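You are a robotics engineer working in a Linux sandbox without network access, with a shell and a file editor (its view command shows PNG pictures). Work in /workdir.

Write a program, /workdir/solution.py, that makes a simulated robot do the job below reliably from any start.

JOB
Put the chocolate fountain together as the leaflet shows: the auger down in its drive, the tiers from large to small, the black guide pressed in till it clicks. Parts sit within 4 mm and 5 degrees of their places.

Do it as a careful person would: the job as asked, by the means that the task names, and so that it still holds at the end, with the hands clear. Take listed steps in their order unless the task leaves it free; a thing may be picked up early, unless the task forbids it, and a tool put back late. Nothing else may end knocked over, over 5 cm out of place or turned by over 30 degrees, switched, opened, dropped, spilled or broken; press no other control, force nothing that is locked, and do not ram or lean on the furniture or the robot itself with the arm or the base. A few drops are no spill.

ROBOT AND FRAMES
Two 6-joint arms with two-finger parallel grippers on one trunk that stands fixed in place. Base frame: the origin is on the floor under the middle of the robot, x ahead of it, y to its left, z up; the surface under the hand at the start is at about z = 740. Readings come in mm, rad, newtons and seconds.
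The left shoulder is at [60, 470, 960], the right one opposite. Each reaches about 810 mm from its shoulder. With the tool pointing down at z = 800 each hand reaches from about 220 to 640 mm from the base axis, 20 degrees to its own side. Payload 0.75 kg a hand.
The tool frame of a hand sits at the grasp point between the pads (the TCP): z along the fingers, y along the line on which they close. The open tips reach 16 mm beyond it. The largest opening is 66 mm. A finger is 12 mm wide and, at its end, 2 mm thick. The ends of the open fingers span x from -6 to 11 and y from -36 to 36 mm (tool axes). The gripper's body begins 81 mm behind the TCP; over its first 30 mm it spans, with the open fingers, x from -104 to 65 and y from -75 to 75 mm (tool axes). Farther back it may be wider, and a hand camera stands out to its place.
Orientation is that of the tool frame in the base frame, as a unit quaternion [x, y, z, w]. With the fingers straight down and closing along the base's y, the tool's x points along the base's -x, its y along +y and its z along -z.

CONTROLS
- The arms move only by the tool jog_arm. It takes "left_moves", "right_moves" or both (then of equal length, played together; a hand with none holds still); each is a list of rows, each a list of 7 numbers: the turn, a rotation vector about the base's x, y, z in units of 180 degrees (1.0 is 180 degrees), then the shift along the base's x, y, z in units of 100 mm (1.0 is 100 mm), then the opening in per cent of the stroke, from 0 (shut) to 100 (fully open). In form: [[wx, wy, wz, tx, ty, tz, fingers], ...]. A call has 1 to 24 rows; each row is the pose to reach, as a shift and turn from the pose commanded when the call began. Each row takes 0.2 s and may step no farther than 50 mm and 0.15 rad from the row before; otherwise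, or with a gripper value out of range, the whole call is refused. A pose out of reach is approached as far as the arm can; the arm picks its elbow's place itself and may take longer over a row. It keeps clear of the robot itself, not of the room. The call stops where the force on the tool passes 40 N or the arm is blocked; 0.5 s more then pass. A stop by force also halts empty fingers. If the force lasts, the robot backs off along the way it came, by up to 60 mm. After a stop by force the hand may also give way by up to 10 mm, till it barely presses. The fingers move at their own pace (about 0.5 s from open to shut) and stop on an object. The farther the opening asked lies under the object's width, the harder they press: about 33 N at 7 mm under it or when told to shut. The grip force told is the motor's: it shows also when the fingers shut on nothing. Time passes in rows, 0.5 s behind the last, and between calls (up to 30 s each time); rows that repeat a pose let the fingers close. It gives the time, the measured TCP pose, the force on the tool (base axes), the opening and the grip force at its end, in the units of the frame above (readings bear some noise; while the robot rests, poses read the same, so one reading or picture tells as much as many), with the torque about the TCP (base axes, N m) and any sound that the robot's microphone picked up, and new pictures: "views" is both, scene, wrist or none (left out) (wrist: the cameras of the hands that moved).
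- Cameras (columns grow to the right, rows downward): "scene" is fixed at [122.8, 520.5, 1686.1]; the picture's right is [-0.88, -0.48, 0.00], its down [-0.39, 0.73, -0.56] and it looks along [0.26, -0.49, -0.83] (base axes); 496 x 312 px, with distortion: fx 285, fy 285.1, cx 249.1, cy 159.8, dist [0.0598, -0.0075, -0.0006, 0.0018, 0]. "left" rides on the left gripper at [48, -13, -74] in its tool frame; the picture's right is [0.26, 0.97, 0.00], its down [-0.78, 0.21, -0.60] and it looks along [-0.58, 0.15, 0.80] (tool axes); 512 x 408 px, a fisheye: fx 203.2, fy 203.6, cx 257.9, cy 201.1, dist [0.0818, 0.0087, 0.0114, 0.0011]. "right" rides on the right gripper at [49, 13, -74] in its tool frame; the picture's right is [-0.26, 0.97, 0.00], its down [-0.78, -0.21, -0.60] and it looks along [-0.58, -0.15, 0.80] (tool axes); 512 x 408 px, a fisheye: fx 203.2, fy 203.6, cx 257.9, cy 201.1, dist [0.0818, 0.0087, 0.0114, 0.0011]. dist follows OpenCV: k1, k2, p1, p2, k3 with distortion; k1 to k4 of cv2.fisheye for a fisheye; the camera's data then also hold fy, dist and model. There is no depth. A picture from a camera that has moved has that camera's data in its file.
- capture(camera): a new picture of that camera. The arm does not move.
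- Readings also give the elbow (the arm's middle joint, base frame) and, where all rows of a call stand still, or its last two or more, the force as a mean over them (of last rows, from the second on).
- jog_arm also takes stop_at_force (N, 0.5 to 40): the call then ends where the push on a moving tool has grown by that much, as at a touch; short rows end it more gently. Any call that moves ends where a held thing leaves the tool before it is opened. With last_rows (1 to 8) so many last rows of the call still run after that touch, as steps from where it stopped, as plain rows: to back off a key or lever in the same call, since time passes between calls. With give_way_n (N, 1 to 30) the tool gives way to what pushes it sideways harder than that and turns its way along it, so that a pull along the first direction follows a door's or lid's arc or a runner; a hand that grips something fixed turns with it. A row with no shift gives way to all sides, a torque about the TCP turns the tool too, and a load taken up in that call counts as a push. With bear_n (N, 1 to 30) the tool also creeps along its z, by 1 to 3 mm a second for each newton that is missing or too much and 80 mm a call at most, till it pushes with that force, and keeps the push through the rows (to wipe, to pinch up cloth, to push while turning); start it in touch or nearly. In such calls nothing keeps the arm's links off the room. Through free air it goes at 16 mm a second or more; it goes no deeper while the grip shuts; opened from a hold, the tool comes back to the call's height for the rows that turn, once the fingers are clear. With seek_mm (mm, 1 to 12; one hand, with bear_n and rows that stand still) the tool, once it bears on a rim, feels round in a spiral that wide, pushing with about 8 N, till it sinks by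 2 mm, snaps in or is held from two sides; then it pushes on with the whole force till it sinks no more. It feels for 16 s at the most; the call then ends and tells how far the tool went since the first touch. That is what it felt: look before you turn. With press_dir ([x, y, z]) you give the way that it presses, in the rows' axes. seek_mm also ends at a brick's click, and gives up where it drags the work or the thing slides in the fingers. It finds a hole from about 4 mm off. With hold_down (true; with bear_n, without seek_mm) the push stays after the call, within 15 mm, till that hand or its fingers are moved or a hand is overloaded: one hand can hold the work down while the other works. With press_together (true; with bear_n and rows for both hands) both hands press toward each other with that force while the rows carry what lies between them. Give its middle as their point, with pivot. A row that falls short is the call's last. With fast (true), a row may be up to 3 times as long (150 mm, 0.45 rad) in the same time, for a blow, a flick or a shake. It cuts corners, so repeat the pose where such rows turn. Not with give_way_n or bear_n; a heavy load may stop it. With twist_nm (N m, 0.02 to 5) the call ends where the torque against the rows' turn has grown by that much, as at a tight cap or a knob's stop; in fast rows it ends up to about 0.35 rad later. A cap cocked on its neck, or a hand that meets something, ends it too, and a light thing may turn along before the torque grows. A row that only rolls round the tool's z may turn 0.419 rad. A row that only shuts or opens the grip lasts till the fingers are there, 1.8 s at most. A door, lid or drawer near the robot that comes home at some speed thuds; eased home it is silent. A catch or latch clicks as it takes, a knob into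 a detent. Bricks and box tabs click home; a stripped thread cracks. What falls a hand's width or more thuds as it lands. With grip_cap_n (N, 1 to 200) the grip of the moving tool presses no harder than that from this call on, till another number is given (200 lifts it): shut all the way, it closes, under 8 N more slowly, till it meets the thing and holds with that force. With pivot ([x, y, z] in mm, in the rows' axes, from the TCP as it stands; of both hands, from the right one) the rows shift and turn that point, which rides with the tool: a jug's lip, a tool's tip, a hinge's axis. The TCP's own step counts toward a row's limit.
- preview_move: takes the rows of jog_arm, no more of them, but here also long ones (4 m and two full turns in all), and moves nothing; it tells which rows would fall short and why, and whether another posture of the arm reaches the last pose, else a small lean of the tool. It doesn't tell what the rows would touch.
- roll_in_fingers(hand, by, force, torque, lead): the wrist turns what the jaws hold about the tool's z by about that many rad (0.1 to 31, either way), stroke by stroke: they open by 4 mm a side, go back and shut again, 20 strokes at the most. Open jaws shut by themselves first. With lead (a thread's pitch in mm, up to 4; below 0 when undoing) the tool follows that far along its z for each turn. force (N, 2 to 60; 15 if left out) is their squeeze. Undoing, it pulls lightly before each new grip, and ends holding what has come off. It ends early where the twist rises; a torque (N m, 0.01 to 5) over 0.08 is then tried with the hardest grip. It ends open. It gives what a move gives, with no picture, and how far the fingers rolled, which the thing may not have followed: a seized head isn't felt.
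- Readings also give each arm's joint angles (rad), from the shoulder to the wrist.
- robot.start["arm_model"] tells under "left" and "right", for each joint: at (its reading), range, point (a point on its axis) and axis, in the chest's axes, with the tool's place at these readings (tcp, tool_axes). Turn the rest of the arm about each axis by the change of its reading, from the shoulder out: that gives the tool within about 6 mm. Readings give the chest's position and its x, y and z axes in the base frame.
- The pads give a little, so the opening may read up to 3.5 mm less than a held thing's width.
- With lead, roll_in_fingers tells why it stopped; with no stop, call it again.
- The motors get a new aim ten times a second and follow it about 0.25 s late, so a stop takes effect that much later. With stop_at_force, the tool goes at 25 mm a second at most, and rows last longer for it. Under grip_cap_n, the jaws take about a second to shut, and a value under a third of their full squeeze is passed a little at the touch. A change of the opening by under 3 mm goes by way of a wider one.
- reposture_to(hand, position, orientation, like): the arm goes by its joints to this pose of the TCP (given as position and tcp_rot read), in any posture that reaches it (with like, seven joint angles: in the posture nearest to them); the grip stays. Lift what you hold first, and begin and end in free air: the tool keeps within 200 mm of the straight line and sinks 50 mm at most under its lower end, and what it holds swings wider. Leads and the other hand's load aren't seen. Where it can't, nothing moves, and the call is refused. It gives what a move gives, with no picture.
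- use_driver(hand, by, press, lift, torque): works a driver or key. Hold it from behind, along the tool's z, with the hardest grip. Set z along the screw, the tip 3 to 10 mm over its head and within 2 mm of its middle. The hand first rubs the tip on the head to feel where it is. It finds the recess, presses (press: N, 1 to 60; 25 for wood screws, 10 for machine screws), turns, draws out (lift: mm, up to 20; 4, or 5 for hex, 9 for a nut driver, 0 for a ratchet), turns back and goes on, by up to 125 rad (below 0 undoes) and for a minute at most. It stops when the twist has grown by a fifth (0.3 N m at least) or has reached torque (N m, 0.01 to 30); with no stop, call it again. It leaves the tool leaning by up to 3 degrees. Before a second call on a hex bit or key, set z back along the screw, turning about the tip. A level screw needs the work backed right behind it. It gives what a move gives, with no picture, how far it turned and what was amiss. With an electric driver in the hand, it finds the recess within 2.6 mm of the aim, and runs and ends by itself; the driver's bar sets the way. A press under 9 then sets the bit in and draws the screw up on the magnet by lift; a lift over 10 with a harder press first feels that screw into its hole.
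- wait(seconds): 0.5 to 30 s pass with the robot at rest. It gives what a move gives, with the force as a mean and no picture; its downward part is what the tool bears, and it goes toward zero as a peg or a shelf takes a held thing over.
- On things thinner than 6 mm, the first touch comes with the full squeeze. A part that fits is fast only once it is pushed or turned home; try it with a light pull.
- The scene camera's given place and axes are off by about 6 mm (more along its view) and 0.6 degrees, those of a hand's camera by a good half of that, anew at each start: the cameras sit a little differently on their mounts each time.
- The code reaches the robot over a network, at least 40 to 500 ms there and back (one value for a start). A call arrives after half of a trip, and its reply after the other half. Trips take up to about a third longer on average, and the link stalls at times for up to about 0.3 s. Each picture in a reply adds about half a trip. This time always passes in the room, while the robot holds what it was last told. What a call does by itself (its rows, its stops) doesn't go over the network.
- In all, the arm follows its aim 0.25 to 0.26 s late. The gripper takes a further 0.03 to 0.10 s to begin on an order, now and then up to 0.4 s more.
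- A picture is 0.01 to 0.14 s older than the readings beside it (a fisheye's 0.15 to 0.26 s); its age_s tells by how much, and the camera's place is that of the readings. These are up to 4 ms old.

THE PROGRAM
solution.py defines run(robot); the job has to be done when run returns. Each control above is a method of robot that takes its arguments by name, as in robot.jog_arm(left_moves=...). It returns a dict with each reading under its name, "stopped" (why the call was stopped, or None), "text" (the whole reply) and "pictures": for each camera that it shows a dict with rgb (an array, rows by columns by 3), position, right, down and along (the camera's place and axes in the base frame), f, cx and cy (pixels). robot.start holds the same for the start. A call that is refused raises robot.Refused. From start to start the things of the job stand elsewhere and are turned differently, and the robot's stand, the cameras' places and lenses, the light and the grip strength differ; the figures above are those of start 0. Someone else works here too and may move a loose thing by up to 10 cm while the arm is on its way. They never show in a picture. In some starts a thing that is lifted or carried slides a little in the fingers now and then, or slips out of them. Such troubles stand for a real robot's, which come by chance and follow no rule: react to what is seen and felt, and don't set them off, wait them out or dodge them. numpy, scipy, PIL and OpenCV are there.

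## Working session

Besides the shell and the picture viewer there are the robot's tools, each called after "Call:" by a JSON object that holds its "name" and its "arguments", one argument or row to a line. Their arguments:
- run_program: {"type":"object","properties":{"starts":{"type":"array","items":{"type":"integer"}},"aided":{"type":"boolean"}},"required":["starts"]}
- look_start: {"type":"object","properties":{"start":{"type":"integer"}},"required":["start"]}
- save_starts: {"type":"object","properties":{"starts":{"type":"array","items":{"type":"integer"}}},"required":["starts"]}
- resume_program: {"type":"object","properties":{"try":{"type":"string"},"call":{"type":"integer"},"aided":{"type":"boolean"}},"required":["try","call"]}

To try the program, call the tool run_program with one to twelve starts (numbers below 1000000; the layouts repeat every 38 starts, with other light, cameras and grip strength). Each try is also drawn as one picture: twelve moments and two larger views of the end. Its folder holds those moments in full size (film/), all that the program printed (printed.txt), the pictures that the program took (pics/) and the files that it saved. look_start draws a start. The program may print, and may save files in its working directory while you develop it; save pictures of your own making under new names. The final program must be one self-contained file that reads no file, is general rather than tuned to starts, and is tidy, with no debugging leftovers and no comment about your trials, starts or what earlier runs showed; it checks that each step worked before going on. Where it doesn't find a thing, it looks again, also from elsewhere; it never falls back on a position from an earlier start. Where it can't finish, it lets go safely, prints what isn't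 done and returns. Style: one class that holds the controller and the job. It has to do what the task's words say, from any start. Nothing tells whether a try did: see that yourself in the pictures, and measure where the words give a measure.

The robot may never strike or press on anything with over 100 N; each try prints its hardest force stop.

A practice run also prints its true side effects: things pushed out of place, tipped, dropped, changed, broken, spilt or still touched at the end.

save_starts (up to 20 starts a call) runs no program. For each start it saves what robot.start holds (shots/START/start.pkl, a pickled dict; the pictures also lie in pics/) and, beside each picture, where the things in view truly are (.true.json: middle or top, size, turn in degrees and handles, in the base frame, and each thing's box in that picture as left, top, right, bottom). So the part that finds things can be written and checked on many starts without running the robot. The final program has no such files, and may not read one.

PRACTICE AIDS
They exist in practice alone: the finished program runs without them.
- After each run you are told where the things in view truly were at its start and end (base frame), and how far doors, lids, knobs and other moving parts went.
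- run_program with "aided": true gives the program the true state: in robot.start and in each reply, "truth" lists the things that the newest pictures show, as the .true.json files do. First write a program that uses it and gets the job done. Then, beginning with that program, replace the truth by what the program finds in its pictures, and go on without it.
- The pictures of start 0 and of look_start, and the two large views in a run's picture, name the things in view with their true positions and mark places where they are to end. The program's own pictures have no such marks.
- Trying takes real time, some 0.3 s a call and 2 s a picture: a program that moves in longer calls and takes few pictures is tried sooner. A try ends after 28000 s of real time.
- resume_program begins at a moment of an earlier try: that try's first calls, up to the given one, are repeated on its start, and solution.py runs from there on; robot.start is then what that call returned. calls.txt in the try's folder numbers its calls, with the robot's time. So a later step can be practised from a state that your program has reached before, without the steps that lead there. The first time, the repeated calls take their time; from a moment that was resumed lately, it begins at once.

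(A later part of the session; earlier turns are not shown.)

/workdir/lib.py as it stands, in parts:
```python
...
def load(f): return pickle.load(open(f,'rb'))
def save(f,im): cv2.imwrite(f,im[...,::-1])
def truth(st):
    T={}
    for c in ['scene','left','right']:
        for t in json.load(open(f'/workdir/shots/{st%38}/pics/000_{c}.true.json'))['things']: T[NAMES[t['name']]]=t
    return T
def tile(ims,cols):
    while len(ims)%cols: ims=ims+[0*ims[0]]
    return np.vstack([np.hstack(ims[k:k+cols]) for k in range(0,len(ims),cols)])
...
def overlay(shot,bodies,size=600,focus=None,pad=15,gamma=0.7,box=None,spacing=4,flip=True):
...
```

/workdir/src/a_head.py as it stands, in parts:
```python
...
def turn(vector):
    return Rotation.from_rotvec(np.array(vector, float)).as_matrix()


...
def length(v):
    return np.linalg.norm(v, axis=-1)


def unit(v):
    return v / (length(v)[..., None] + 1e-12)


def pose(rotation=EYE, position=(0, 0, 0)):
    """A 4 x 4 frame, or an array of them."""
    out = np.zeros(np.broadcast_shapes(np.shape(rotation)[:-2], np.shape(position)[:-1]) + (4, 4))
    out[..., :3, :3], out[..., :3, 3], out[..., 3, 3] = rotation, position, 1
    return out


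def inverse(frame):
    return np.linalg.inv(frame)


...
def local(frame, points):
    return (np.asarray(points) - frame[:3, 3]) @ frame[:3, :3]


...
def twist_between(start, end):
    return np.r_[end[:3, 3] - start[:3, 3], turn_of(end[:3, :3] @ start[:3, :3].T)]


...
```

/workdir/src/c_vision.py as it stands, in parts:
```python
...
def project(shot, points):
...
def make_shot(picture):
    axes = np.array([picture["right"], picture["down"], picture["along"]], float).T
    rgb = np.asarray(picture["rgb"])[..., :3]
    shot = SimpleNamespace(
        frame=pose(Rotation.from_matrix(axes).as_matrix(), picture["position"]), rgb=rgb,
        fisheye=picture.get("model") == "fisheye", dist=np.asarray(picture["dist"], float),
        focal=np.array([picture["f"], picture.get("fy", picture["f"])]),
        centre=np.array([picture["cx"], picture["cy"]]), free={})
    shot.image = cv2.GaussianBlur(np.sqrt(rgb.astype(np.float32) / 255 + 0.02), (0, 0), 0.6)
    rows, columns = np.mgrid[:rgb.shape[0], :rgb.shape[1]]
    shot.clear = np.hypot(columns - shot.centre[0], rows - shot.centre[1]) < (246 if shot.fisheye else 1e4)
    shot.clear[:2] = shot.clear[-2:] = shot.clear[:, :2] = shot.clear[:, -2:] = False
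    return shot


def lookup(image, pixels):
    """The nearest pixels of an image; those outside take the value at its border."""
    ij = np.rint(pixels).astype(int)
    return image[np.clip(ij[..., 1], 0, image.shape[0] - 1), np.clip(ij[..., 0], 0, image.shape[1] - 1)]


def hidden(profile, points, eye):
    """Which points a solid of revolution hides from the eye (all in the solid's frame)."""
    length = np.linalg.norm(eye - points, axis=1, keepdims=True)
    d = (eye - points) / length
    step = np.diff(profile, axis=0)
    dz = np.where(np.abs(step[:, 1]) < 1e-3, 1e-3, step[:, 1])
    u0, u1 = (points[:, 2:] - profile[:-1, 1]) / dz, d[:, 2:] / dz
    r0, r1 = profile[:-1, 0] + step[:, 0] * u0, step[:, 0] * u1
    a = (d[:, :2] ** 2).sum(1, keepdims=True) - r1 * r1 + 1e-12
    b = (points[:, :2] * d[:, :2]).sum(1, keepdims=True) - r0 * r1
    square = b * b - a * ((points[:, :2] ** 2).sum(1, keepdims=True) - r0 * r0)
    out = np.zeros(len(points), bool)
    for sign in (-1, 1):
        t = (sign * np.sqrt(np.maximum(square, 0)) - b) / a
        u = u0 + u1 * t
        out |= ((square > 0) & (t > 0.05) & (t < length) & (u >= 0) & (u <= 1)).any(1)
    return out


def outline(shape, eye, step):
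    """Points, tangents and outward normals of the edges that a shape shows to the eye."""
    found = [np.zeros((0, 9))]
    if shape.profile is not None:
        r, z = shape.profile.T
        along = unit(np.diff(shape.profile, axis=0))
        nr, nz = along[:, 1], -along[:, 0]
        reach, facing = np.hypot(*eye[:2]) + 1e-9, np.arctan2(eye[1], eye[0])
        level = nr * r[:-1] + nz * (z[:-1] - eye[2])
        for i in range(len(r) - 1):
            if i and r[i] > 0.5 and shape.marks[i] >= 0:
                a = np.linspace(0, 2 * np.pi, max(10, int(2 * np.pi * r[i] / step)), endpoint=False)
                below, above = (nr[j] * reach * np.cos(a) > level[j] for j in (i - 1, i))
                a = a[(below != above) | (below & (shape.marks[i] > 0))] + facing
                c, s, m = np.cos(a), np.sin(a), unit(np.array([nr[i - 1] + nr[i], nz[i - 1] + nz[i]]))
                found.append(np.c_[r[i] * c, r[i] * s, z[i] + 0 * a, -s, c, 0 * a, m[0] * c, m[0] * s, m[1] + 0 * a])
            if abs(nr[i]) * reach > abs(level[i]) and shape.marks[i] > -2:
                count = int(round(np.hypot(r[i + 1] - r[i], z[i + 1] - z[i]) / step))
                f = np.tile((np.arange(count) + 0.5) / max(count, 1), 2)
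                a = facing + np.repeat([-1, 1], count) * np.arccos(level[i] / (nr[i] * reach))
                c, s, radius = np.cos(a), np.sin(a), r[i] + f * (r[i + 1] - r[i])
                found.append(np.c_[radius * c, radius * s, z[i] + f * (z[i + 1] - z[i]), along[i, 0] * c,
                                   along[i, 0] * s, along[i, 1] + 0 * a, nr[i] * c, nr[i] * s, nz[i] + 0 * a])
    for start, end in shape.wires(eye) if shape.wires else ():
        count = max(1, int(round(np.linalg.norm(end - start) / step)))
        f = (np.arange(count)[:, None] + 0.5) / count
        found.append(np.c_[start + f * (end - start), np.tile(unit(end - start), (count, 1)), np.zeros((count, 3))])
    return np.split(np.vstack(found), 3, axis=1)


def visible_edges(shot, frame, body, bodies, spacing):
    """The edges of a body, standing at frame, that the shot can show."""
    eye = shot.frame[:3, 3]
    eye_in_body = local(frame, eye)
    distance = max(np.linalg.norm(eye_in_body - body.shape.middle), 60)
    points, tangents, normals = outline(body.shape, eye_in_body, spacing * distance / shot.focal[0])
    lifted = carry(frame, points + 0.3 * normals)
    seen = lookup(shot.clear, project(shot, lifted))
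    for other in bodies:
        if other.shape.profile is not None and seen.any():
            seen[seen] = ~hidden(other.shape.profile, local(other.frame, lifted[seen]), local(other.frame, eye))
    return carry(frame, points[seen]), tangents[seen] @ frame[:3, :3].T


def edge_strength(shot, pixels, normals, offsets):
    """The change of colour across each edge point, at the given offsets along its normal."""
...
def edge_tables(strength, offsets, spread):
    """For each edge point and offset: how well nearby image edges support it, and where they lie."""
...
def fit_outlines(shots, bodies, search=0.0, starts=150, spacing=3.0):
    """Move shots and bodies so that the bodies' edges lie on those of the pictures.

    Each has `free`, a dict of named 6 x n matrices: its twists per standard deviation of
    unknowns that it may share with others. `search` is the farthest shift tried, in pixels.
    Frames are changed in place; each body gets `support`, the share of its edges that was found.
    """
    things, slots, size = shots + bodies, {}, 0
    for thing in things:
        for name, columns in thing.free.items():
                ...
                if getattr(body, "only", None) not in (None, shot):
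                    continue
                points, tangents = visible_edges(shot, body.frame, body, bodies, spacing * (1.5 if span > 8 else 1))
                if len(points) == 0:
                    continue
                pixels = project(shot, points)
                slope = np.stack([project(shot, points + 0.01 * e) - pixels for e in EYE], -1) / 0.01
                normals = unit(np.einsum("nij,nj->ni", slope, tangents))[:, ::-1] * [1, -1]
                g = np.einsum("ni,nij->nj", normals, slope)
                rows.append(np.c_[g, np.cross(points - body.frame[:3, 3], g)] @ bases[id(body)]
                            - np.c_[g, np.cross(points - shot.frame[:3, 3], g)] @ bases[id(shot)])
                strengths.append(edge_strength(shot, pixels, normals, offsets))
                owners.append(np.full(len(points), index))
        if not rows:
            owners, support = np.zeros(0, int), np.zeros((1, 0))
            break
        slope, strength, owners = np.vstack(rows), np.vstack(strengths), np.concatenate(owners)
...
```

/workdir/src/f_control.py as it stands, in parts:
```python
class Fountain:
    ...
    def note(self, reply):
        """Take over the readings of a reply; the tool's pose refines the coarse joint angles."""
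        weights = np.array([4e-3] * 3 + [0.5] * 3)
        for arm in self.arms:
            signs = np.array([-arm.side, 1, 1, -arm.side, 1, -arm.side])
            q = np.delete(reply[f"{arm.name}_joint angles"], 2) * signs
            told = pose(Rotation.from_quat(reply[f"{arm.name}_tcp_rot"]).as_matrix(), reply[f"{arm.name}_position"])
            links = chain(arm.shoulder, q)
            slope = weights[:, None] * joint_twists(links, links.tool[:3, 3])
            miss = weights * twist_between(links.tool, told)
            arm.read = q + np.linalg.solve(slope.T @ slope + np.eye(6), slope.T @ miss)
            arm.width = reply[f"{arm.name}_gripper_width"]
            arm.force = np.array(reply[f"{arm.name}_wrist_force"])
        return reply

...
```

```bash
cd /workdir && cat > t1.py <<'E'
from lib import *
for st in range(38):
    T=truth(st); b=T['board']; F=pose(turn(UP*np.radians(b['yaw']+90)),b['centre'][:2]+[754])
    print(st,b['yaw'],*[f"{n}:{local(F,T[n]['centre'])[:2].round().astype(int)}" for n in ('holder','base','basin','column','guide')], *([local(F,T['leaflet']['centre']).round(),T['leaflet']['size'],T['leaflet']['yaw'],T['leaflet'].get('tilt')] if 'leaflet' in T else []))
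print(T['holder'],T['auger'],T['base'])
E
python t1.py
```

```text
0 -89.0 holder:[  78 -314] base:[80  1] basin:[ 90 279] column:[ 177 -285] guide:[-98 214]
1 -89.0 holder:[  75 -315] base:[45 79] basin:[ 92 291] column:[ 159 -352] guide:[-78 -36]
2 -90.0 holder:[  76 -315] base:[ 81 -66] basin:[108 284] column:[ 105 -236] guide:[-43 201]
3 -90.0 holder:[  78 -314] base:[71 26] basin:[ 98 269] column:[  46 -196] guide:[  88 -112]
4 -90.0 holder:[  72 -316] base:[79 -1] basin:[ 51 313] column:[ 170 -156] guide:[ 105 -117]
5 -90.0 holder:[  75 -315] base:[110 -68] basin:[105 232] column:[ 159 -267] guide:[100  86]
6 -90.0 holder:[  73 -315] base:[79  0] basin:[101 208] column:[  26 -130] guide:[  46 -233]
7 -91.0 holder:[  77 -315] base:[80  0] basin:[ 56 313] column:[ 262 -175] guide:[-35  32]
8 -87.0 holder:[  75 -315] base:[33 -6] basin:[ 72 236] column:[-168  -11] guide:[-138  184]
9 -90.0 holder:[  76 -315] base:[80  0] basin:[ 90 240] column:[ 165 -146] guide:[-61  56]
10 -91.0 holder:[  75 -316] base:[ 97 -76] basin:[ 72 291] column:[ 177 -275] guide:[-141   28]
11 -91.0 holder:[  76 -315] base:[ 93 -50] basin:[ 69 227] column:[ -62 -216] guide:[-58  38]
12 -90.0 holder:[  74 -315] base:[80  0] basin:[ 51 215] column:[ 123 -187] guide:[  82 -119]
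13 -89.0 holder:[  75 -314] base:[79  1] basin:[ -3 309] column:[  83 -150] guide:[-139  -57]
14 -90.0 holder:[  75 -315] base:[ 93 -25] basin:[ 54 246] column:[ 104 -394] guide:[-83  15]
15 -87.0 holder:[  78 -314] base:[80  0] basin:[ 80 288] column:[ 136 -159] guide:[-50 -13]
16 -88.0 holder:[  72 -315] base:[ 97 -72] basin:[100 233] column:[ 152 -300] guide:[-94  37]
17 -90.0 holder:[  77 -315] base:[ 108 -100] basin:[ 83 241] column:[ 160 -260] guide:[114  51]
18 -90.0 holder:[  75 -315] base:[120 -59] basin:[ 65 202] column:[ 122 -231] guide:[-89 -16]
19 -88.0 holder:[  75 -315] base:[80  0] basin:[ 51 215] column:[ 164 -123] guide:[-165   39]
20 -89.0 holder:[  77 -314] base:[80  1] basin:[ 85 239] column:[  57 -129] guide:[-45 -49]
21 -89.0 holder:[  73 -315] base:[101 -35] basin:[ 75 233] column:[ 107 -393] guide:[-169  -36]
22 -90.0 holder:[  74 -316] base:[116 -15] basin:[102 221] column:[  92 -154] guide:[-162  -19]
23 -90.0 holder:[  77 -314] base:[109  -3] basin:[ 91 243] column:[ 155 -216] guide:[-59   8]
24 -89.0 holder:[  78 -314] base:[80  1] basin:[ 61 260] column:[ 120 -148] guide:[-114  -49]
25 -90.0 holder:[  76 -315] base:[ 91 -27] basin:[104 213] column:[ 150 -231] guide:[  67 -159]
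26 -89.0 holder:[  78 -314] base:[126  22] basin:[ 64 312] column:[ 106 -169] guide:[-55  26]
27 -89.0 holder:[  77 -314] base:[ 68 -22] basin:[ 49 215] column:[ 105 -219] guide:[-118   14]
28 -91.0 holder:[  73 -316] base:[ 81 -55] basin:[ 96 239] column:[ 167 -226] guide:[-100  331]
29 -89.0 holder:[  76 -315] base:[80  0] basin:[ 84 237] column:[-116  -39] guide:[-52  18]
30 -91.0 holder:[  75 -316] base:[128 -49] basin:[-58 309] column:[-28 -40] guide:[-104  -35]
31 -88.0 holder:[  76 -315] base:[ 77 -80] basin:[100 245] column:[ 153 -217] guide:[-40  63]
32 -90.0 holder:[  75 -315] base:[106 -88] basin:[ 88 242] column:[ 129 -235] guide:[   7 -281]
33 -89.0 holder:[  78 -314] base:[112 -79] basin:[106 172] column:[ 171 -279] guide:[-58 -11]
34 -89.0 holder:[  75 -315] base:[80  0] basin:[ 51 215] column:[ 297 -238] guide:[-70 -29]
35 -90.0 holder:[  75 -315] base:[80  0] basin:[103 261] column:[ 159 -237] guide:[-48 -31]
36 -90.0 holder:[  75 -315] base:[80  0] basin:[100 273] column:[ 168 -347] guide:[-99  41]
37 -90.0 holder:[  73 -315] base:[80  0] basin:[ 73 266] column:[ 150 -140] guide:[  42 -155]
{'name': 'auger holder', 'centre': [533.0, -265.0, 776.0], 'size': [60.0, 60.0, 45.0], 'yaw': -90.0, 'tilt': 0, 'foot_top_z': [754.0, 799.0], 'box': [217, 188, 260, 234]} {'name': 'fountain auger', 'centre': [533.0, -265.0, 861.0], 'size': [22.0, 22.0, 207.0], 'yaw': -90.0, 'tilt': 0, 'foot_top_z': [758.0, 965.0], 'box': [227, 214, 246, 311]} {'name': 'fountain base', 'centre': [540.0, 50.0, 802.0], 'size': [158.0, 168.0, 97.0], 'yaw': -90.0, 'tilt': 0, 'foot_top_z': [754.0, 851.0], 'box': [362, 127, 445, 181]}
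```

```bash
cd /workdir && cat > src/b_shapes.py <<'E'


# ---------------------------------------------------------------- the parts (mm)

def solid(*rows, wires=None, hull=None):
    """A solid of revolution from rows of (radius, height, mark), going up its outside.

    Mark 1: the circle shows as a line; 0: only as a silhouette; -1: never; -2: nor does the next face.
    `wires` gives further edges, `hull` a wider profile that holds them.
    """
    rows = np.array(rows, float)
    hull = rows[:, :2] if hull is None else np.array(hull, float)
    radius, height = hull.max(0)
    empty = np.ones((int(height) + 200, int(radius) + 100), np.uint8)
    cv2.fillPoly(empty, [np.rint(hull + [0, 100]).astype(np.int32)], 0)
    field = cv2.distanceTransform(empty, cv2.DIST_L2, 5)
    rims = [(r, z) for a, b in zip(hull, hull[1:]) for r, z in np.linspace(a, b, int(length(b - a) / 25) + 2)[1:]]
    skin = [(r * np.cos(a), r * np.sin(a), z, 2) for r, z in rims
            for a in np.linspace(0, 2 * np.pi, int(r / 6) + 3, endpoint=False)]
    return SimpleNamespace(
        profile=rows[:, :2], marks=rows[:, 2], wires=wires, radius=radius, height=height, middle=UP * height / 2,
        balls=np.array(skin), gap=lambda p: lookup(field, np.stack([length(p[..., :2]), p[..., 2] + 100], -1)))


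def block(low, high, wires=None):
    middle, half = np.add(low, high) / 2, np.subtract(high, low) / 2
    return SimpleNamespace(profile=None, wires=wires, middle=middle,
                           gap=lambda p: length(np.maximum(np.abs(p - middle) - half, 0)))


def tier(radius, height, bore, shoulder):
    collar = bore + 2.6
    return solid((bore, shoulder - 3, -2), (radius - 1, 0, -2), (radius, 0.5, 1),
                 (0.2 * collar + 0.8 * radius, 0.5 * shoulder, 0), (0.5 * (collar + radius), 0.79 * shoulder, 0),
                 (collar, shoulder, -1), (collar, height, 1), (bore, height, 1), (bore, shoulder - 3, -1))


def board_edges(eye):
    for axis, half, width in ((0, 180, 420), (1, 420, 180)):
        for side in (-1, 1):
            middle = side * width * EYE[1 - axis] - UP * (14 if side * eye[1 - axis] > width else 1)
            yield middle - (half - 25) * EYE[axis], middle + (half - 25) * EYE[axis]


def holder_edges(eye):
    corners = np.array([(30, 30, 0), (-30, 30, 0), (-30, -30, 0), (30, -30, 0), (30, 30, 0)], float)
    for a, b in zip(corners, corners[1:]):
        yield a + 45 * UP, b + 45 * UP
        if (eye - a) @ (a + b) > 0:
            yield from ((a, b), (a, a + 45 * UP), (b, b + 45 * UP))


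SHAPES = {
    "board": block((-180, -420, -14), (180, 420, 0), board_edges),
    "holder": block((-30, -30, 0), (30, 30, 45), holder_edges),
    "base": solid((0, 3, -2), (79, 3, 0), (69.4, 72, 0), (62, 75, 0), (60, 75, 1), (10.3, 75, 0), (10.3, 96, 0),
                  (9.3, 97, 0), (0, 97, -1),
                  hull=((0, 0), (89, 0), (89, 45), (73, 50), (70, 75), (10, 75), (10, 97), (0, 97))),
    "basin": solid((11, 0, -2), (60, 0, 0), (97, 37, 0), (96.5, 38, 1), (60, 1.6, 1), (13.5, 1.6, -1),
                   (13.5, 21.6, 0), (11, 21.6, 1), (11, 0, -1)),
    "column": solid((14, 0, -2), (25, 0, 0), (25, 50, 1), (22, 50, -1), (22, 90, 1), (19, 90, -1), (19, 128, 1),
                    (16, 128, -1), (16, 160, 1), (13.5, 160, -1), (13.5, 185, 1), (12, 185, 1), (12, 0, -1)),
    "auger": solid((0, 0, -2), (4, 0, 0), (4, 207, 0), (0, 207, -1),
                   hull=((0, 0), (5, 0), (11, 20), (11, 157), (4, 157), (4, 207), (0, 207))),
    "large": tier(71, 41, 22.7, 28),
    "middle": tier(57, 37, 19.6, 25),
    "small": tier(43, 34, 16.5, 22),
    "crown": solid((14, 0, -2), (16, 0, 0), (16, 7, 0), (27, 17, 0), (27, 28, 1), (25, 28, 1), (25, 18, -1),
                   (11.6, 13.7, 1), (11.6, 10, -1)),
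    "guide": solid((4.5, 0, -2), (7.5, 0, 0), (7.5, 34, 1), (4.5, 34, 1), (4.5, 0, -1),
                   hull=((0, 0), (16, 0), (16, 13), (7.5, 13), (7.5, 34), (0, 34))),
}
SURROUNDINGS = (block((-900, -900, -99), (900, 900, -14)), block((225, -450, -14), (900, 200, 60)),
                block((245, -450, 60), (900, 200, 140)), block((270, -450, 140), (900, 200, 255)),
                block((-900, 640, -14), (900, 900, 900)))
PLATFORM = block((-300, -700, 0), (180, 700, 835))
E
python - <<'E'
import re
s=open('/workdir/src/c_vision.py').read()
s=s.replace('''    shot.clear = np.hypot(columns - shot.centre[0], rows - shot.centre[1]) < (246 if shot.fisheye else 1e4)
    shot.clear[:2] = shot.clear[-2:] = shot.clear[:, :2] = shot.clear[:, -2:] = False
    return shot
''','''    inside = np.hypot(columns - shot.centre[0], rows - shot.centre[1]) < (246 if shot.fisheye else 1e4)
    shot.depth = np.pad(np.where(inside, 1e4, 0)[2:-2, 2:-2], 2).astype(np.float32)
    return shot


def cover(shot, centres, radii):
    """Enter balls into a shot's map of how far it can see at each pixel."""
    eye = shot.frame[:3, 3]
    distances = length(centres - eye)
    for i in np.argsort(-distances):
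        ray = (centres[i] - eye) / distances[i]
        if distances[i] > radii[i] + 12 and ray @ shot.frame[:3, 2] > 0.15:
            across = unit(np.cross(ray, shot.frame[:3, 1] + 1e-3))
            a = np.linspace(0, 2 * np.pi, 12, endpoint=False)[:, None]
            spread = np.tan(np.arcsin(radii[i] / distances[i]) + 0.012)
            ring = eye + ray + spread * (np.cos(a) * across + np.sin(a) * np.cross(ray, across))
            ball = cv2.fillConvexPoly(np.zeros(shot.depth.shape, np.uint8), np.rint(project(shot, ring)).astype(int), 1)
            np.minimum(shot.depth, distances[i], out=shot.depth, where=ball > 0)
''')
s=s.replace("    seen = lookup(shot.clear, project(shot, lifted))\n","    seen = lookup(shot.depth, project(shot, lifted)) > length(lifted - eye)\n")
s=s.replace('''    length = np.linalg.norm(eye - points, axis=1, keepdims=True)
    d = (eye - points) / length
''','''    distance = length(eye - points)[:, None]
    d = (eye - points) / distance
''').replace("(t < length)","(t < distance)")
s=s.replace("np.linalg.norm(end - start)","length(end - start)").replace("np.linalg.norm(eye_in_body - body.shape.middle)","length(eye_in_body - body.shape.middle)")
open('/workdir/src/c_vision.py','w').write(s)
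E
cat > fing.py <<'E'
from lib import *
# fit three straight finger edges (open hand) in the tool frame from all start pictures
L0=np.array([[(-5,0,16),(-26,6.5,-47)],[(-4.5,0,16),(4.5,0,16)],[(5,2,16),(17,16,-18)]],float)
def wires(L,sg): return SimpleNamespace(profile=None,wires=lambda eye:[(a*[1,sg,1],b*[1,sg,1]) for a,b in L],middle=0*UP)
shots=[]
for st in range(38):
    S=load(f'shots/{st}/start.pkl')
    for h in ('left','right'):
        s=make_shot(S['pictures'][h]); T=pose(Rotation.from_quat(S[h+'_tcp_rot']).as_matrix(),S[h+'_position'])
        s.frame=inverse(T)@s.frame; s.f0=s.frame; s.w=S[h+'_gripper_width']; s.h=h; s.st=st; s.free={'m':np.diag([2,2,2,.005,.005,.005])}; shots.append(s)
def bodies(s,L): return [SimpleNamespace(shape=wires(L,sg),frame=pose(EYE,(0,sg*s.w/2,0)),free={}) for sg in (-1,1)]
L=L0.copy()
for it in range(4):
    rows=[];res=[]
    for s in shots:
        s.frame=s.f0; B=bodies(s,L); r=fit_outlines([s],B,16,150); s.sup=np.mean([b.support for b in B]); s.x=twist_between(s.f0,s.frame)
        for sg in (-1,1):
          for k,(a,b) in enumerate(L):
            f=np.linspace(.05,.95,12 if k!=1 else 5)[:,None]; P=(a+f*(b-a)+[0,s.w/2,0])*[1,sg,1]; px=project(s,P)
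            sl=np.stack([project(s,P+.01*e)-px for e in EYE],-1)/.01; n=unit(sl@((b-a)*[1,sg,1]))[:,::-1]*[1,-1]; g=np.einsum('ni,nij->nj',n,sl)
            off=np.arange(-6,6.1,.5); w,pl=edge_tables(edge_strength(s,px,n,off),off,1.5); w,pl=w[:,12],pl[:,12]
            J=np.zeros((len(f),3,2,3)); J[:,k,0]=g*[1,sg,1]*(1-f); J[:,k,1]=g*[1,sg,1]*f
            rows.append((s,np.sqrt(w)[:,None]*J.reshape(len(f),-1),np.sqrt(w)[:,None]*-np.c_[g,np.cross(P-s.frame[:3,3],g)]*[2,2,2,.005,.005,.005],np.sqrt(w)*pl))
    H=np.eye(18)/4.; bb=(L0-L).ravel()/4.
    for s in shots:
        A,C,y=[np.concatenate([r[i] for r in rows if r[0] is s]) for i in (1,2,3)]; x=s.x/[2,2,2,.005,.005,.005]
        K=np.linalg.inv(C.T@C+np.eye(6)); H+=A.T@A-A.T@C@K@C.T@A; bb+=A.T@y-A.T@C@K@(C.T@y-x)
    L=L+np.linalg.solve(H,bb).reshape(3,2,3)
    print(L.reshape(3,6).round(1).tolist(),np.percentile([s.sup for s in shots],[0,10,50]).round(2).tolist())
    for h in ('left','right'):
        X=np.array([s.x for s in shots if s.h==h])*[1,1,1,1e3,1e3,1e3]; print(h,X.mean(0),X.std(0),np.mean([s.f0[:3,3] for s in shots if s.h==h],0))
save('v/a.png',tile([overlay(s,bodies(s,L),500,box=(256,230,170),gamma=.5,flip=False) for s in sorted(shots,key=lambda s:s.sup)[:3]+shots[:3]],3))
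E
python fing.py
```

```text
[[0.0, -0.8, 14.2, -22.4, 5.5, -48.3], [-4.5, -0.7, 13.5, 4.5, -0.7, 13.9], [7.6, 0.4, 16.2, 18.8, 14.8, -17.8]] [0.46, 0.65, 0.69]
left [-2.   0.1  1.6 -0.6 -9.6  0.4] [2.7 2.  3.  2.4 2.  2. ] [ 48.6 -12.9 -74.2]
right [ -2.1   0.2   1.2  -0.3 -10.   -0.5] [3.3 2.2 3.  2.7 2.4 2.3] [ 48.6  12.8 -74.2]
[[0.4, -0.9, 14.0, -21.9, 5.3, -48.6], [-4.4, 0.3, 13.6, 4.6, -1.1, 13.1], [7.8, 0.3, 16.2, 17.6, 16.3, -17.7]] [0.48, 0.69, 0.72]
left [-0.   0.3  1.1 -0.1 -1.2 -0.2] [2.8 2.  2.8 2.2 2.  1.8] [ 48.6 -12.9 -74.2]
right [-0.3  0.1  1.1 -0.8 -1.7  0.5] [3.3 2.2 2.5 2.6 1.7 2.1] [ 48.6  12.8 -74.2]
[[0.7, -1.0, 13.9, -21.8, 5.3, -48.6], [-4.7, 0.3, 11.5, 4.2, -1.1, 13.3], [8.3, 0.2, 16.1, 15.8, 19.2, -16.8]] [0.67, 0.71, 0.75]
left [ 0.1  0.4  0.7  0.3 -0.5 -0.5] [2.8 2.  2.9 2.4 2.1 2.1] [ 48.6 -12.9 -74.2]
right [-0.5 -0.2  0.9 -1.3 -1.   0.8] [3.5 2.  2.7 2.8 1.7 2.1] [ 48.6  12.8 -74.2]
[[0.4, -0.8, 14.0, -22.1, 5.5, -48.5], [-3.2, 0.2, 9.9, 4.7, -1.2, 14.1], [8.7, 0.4, 15.9, 14.7, 19.1, -16.7]] [0.66, 0.74, 0.78]
left [ 0.4  0.3  0.9 -0.1 -1.2 -0.9] [2.8 2.  2.9 2.4 1.9 2.2] [ 48.6 -12.9 -74.2]
right [-0.3 -0.2  0.8 -1.  -2.3  0.5] [3.5 2.  2.9 2.7 2.2 2.2] [ 48.6  12.8 -74.2]
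```

View /workdir/v/a.png

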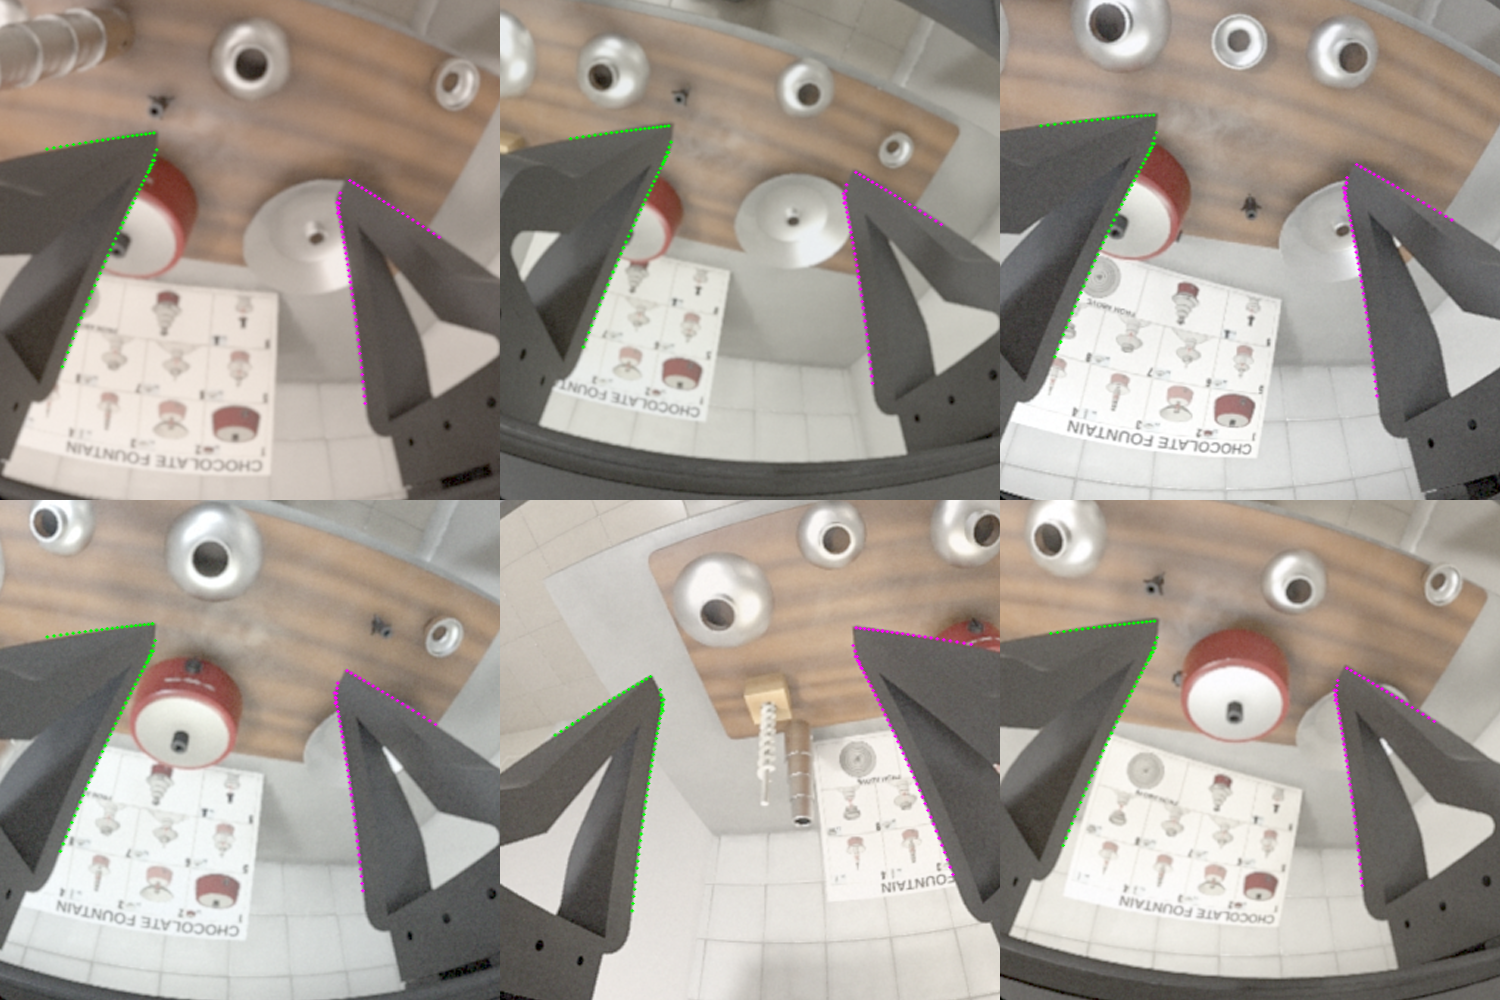

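```bash
cd /workdir && sed -i 's/^L0=.*/L0=np.array([[(-1,-0.4,10),(-22,5.5,-48)],[(8.5,.4,15.5),(15,18,-16)]],float)/; s/12 if k!=1 else 5/16/; s/len(f),3,2,3/len(f),2,2,3/; s/np.eye(18)/np.eye(12)/; s/reshape(3,2,3)/reshape(2,2,3)/; s/reshape(3,6)/reshape(2,6)/; s/2,2,2,.005,.005,.005/3,3,3,.004,.004,.004/g; s/,B,16,150/,B,22,200/; s/range(4)/range(5)/' fing.py && python fing.py | tail -6
```

```text
[[0.7, -1.3, 9.3, -20.6, 4.7, -48.6], [9.1, 0.4, 15.6, 15.9, 14.3, -17.4]] [0.87, 0.91, 0.96]
left [ 0.2  0.6  0.3 -0.5  0.   0.2] [2.8 2.  3.  1.8 1.5 2.7] [ 48.6 -12.9 -74.2]
right [-0.4 -0.4 -0.1 -0.3 -0.5 -0.2] [3.6 2.  3.3 2.  1.6 3. ] [ 48.6  12.8 -74.2]
[[0.7, -1.3, 9.3, -20.6, 4.6, -48.6], [9.1, 0.4, 15.6, 15.9, 14.3, -17.4]] [0.87, 0.91, 0.96]
left [ 0.2  0.6  0.3 -0.5  0.   0.1] [2.8 2.  3.  1.8 1.5 2.7] [ 48.6 -12.9 -74.2]
right [-0.4 -0.4 -0.1 -0.3 -0.5 -0.2] [3.6 2.  3.3 2.  1.6 3. ] [ 48.6  12.8 -74.2]
```

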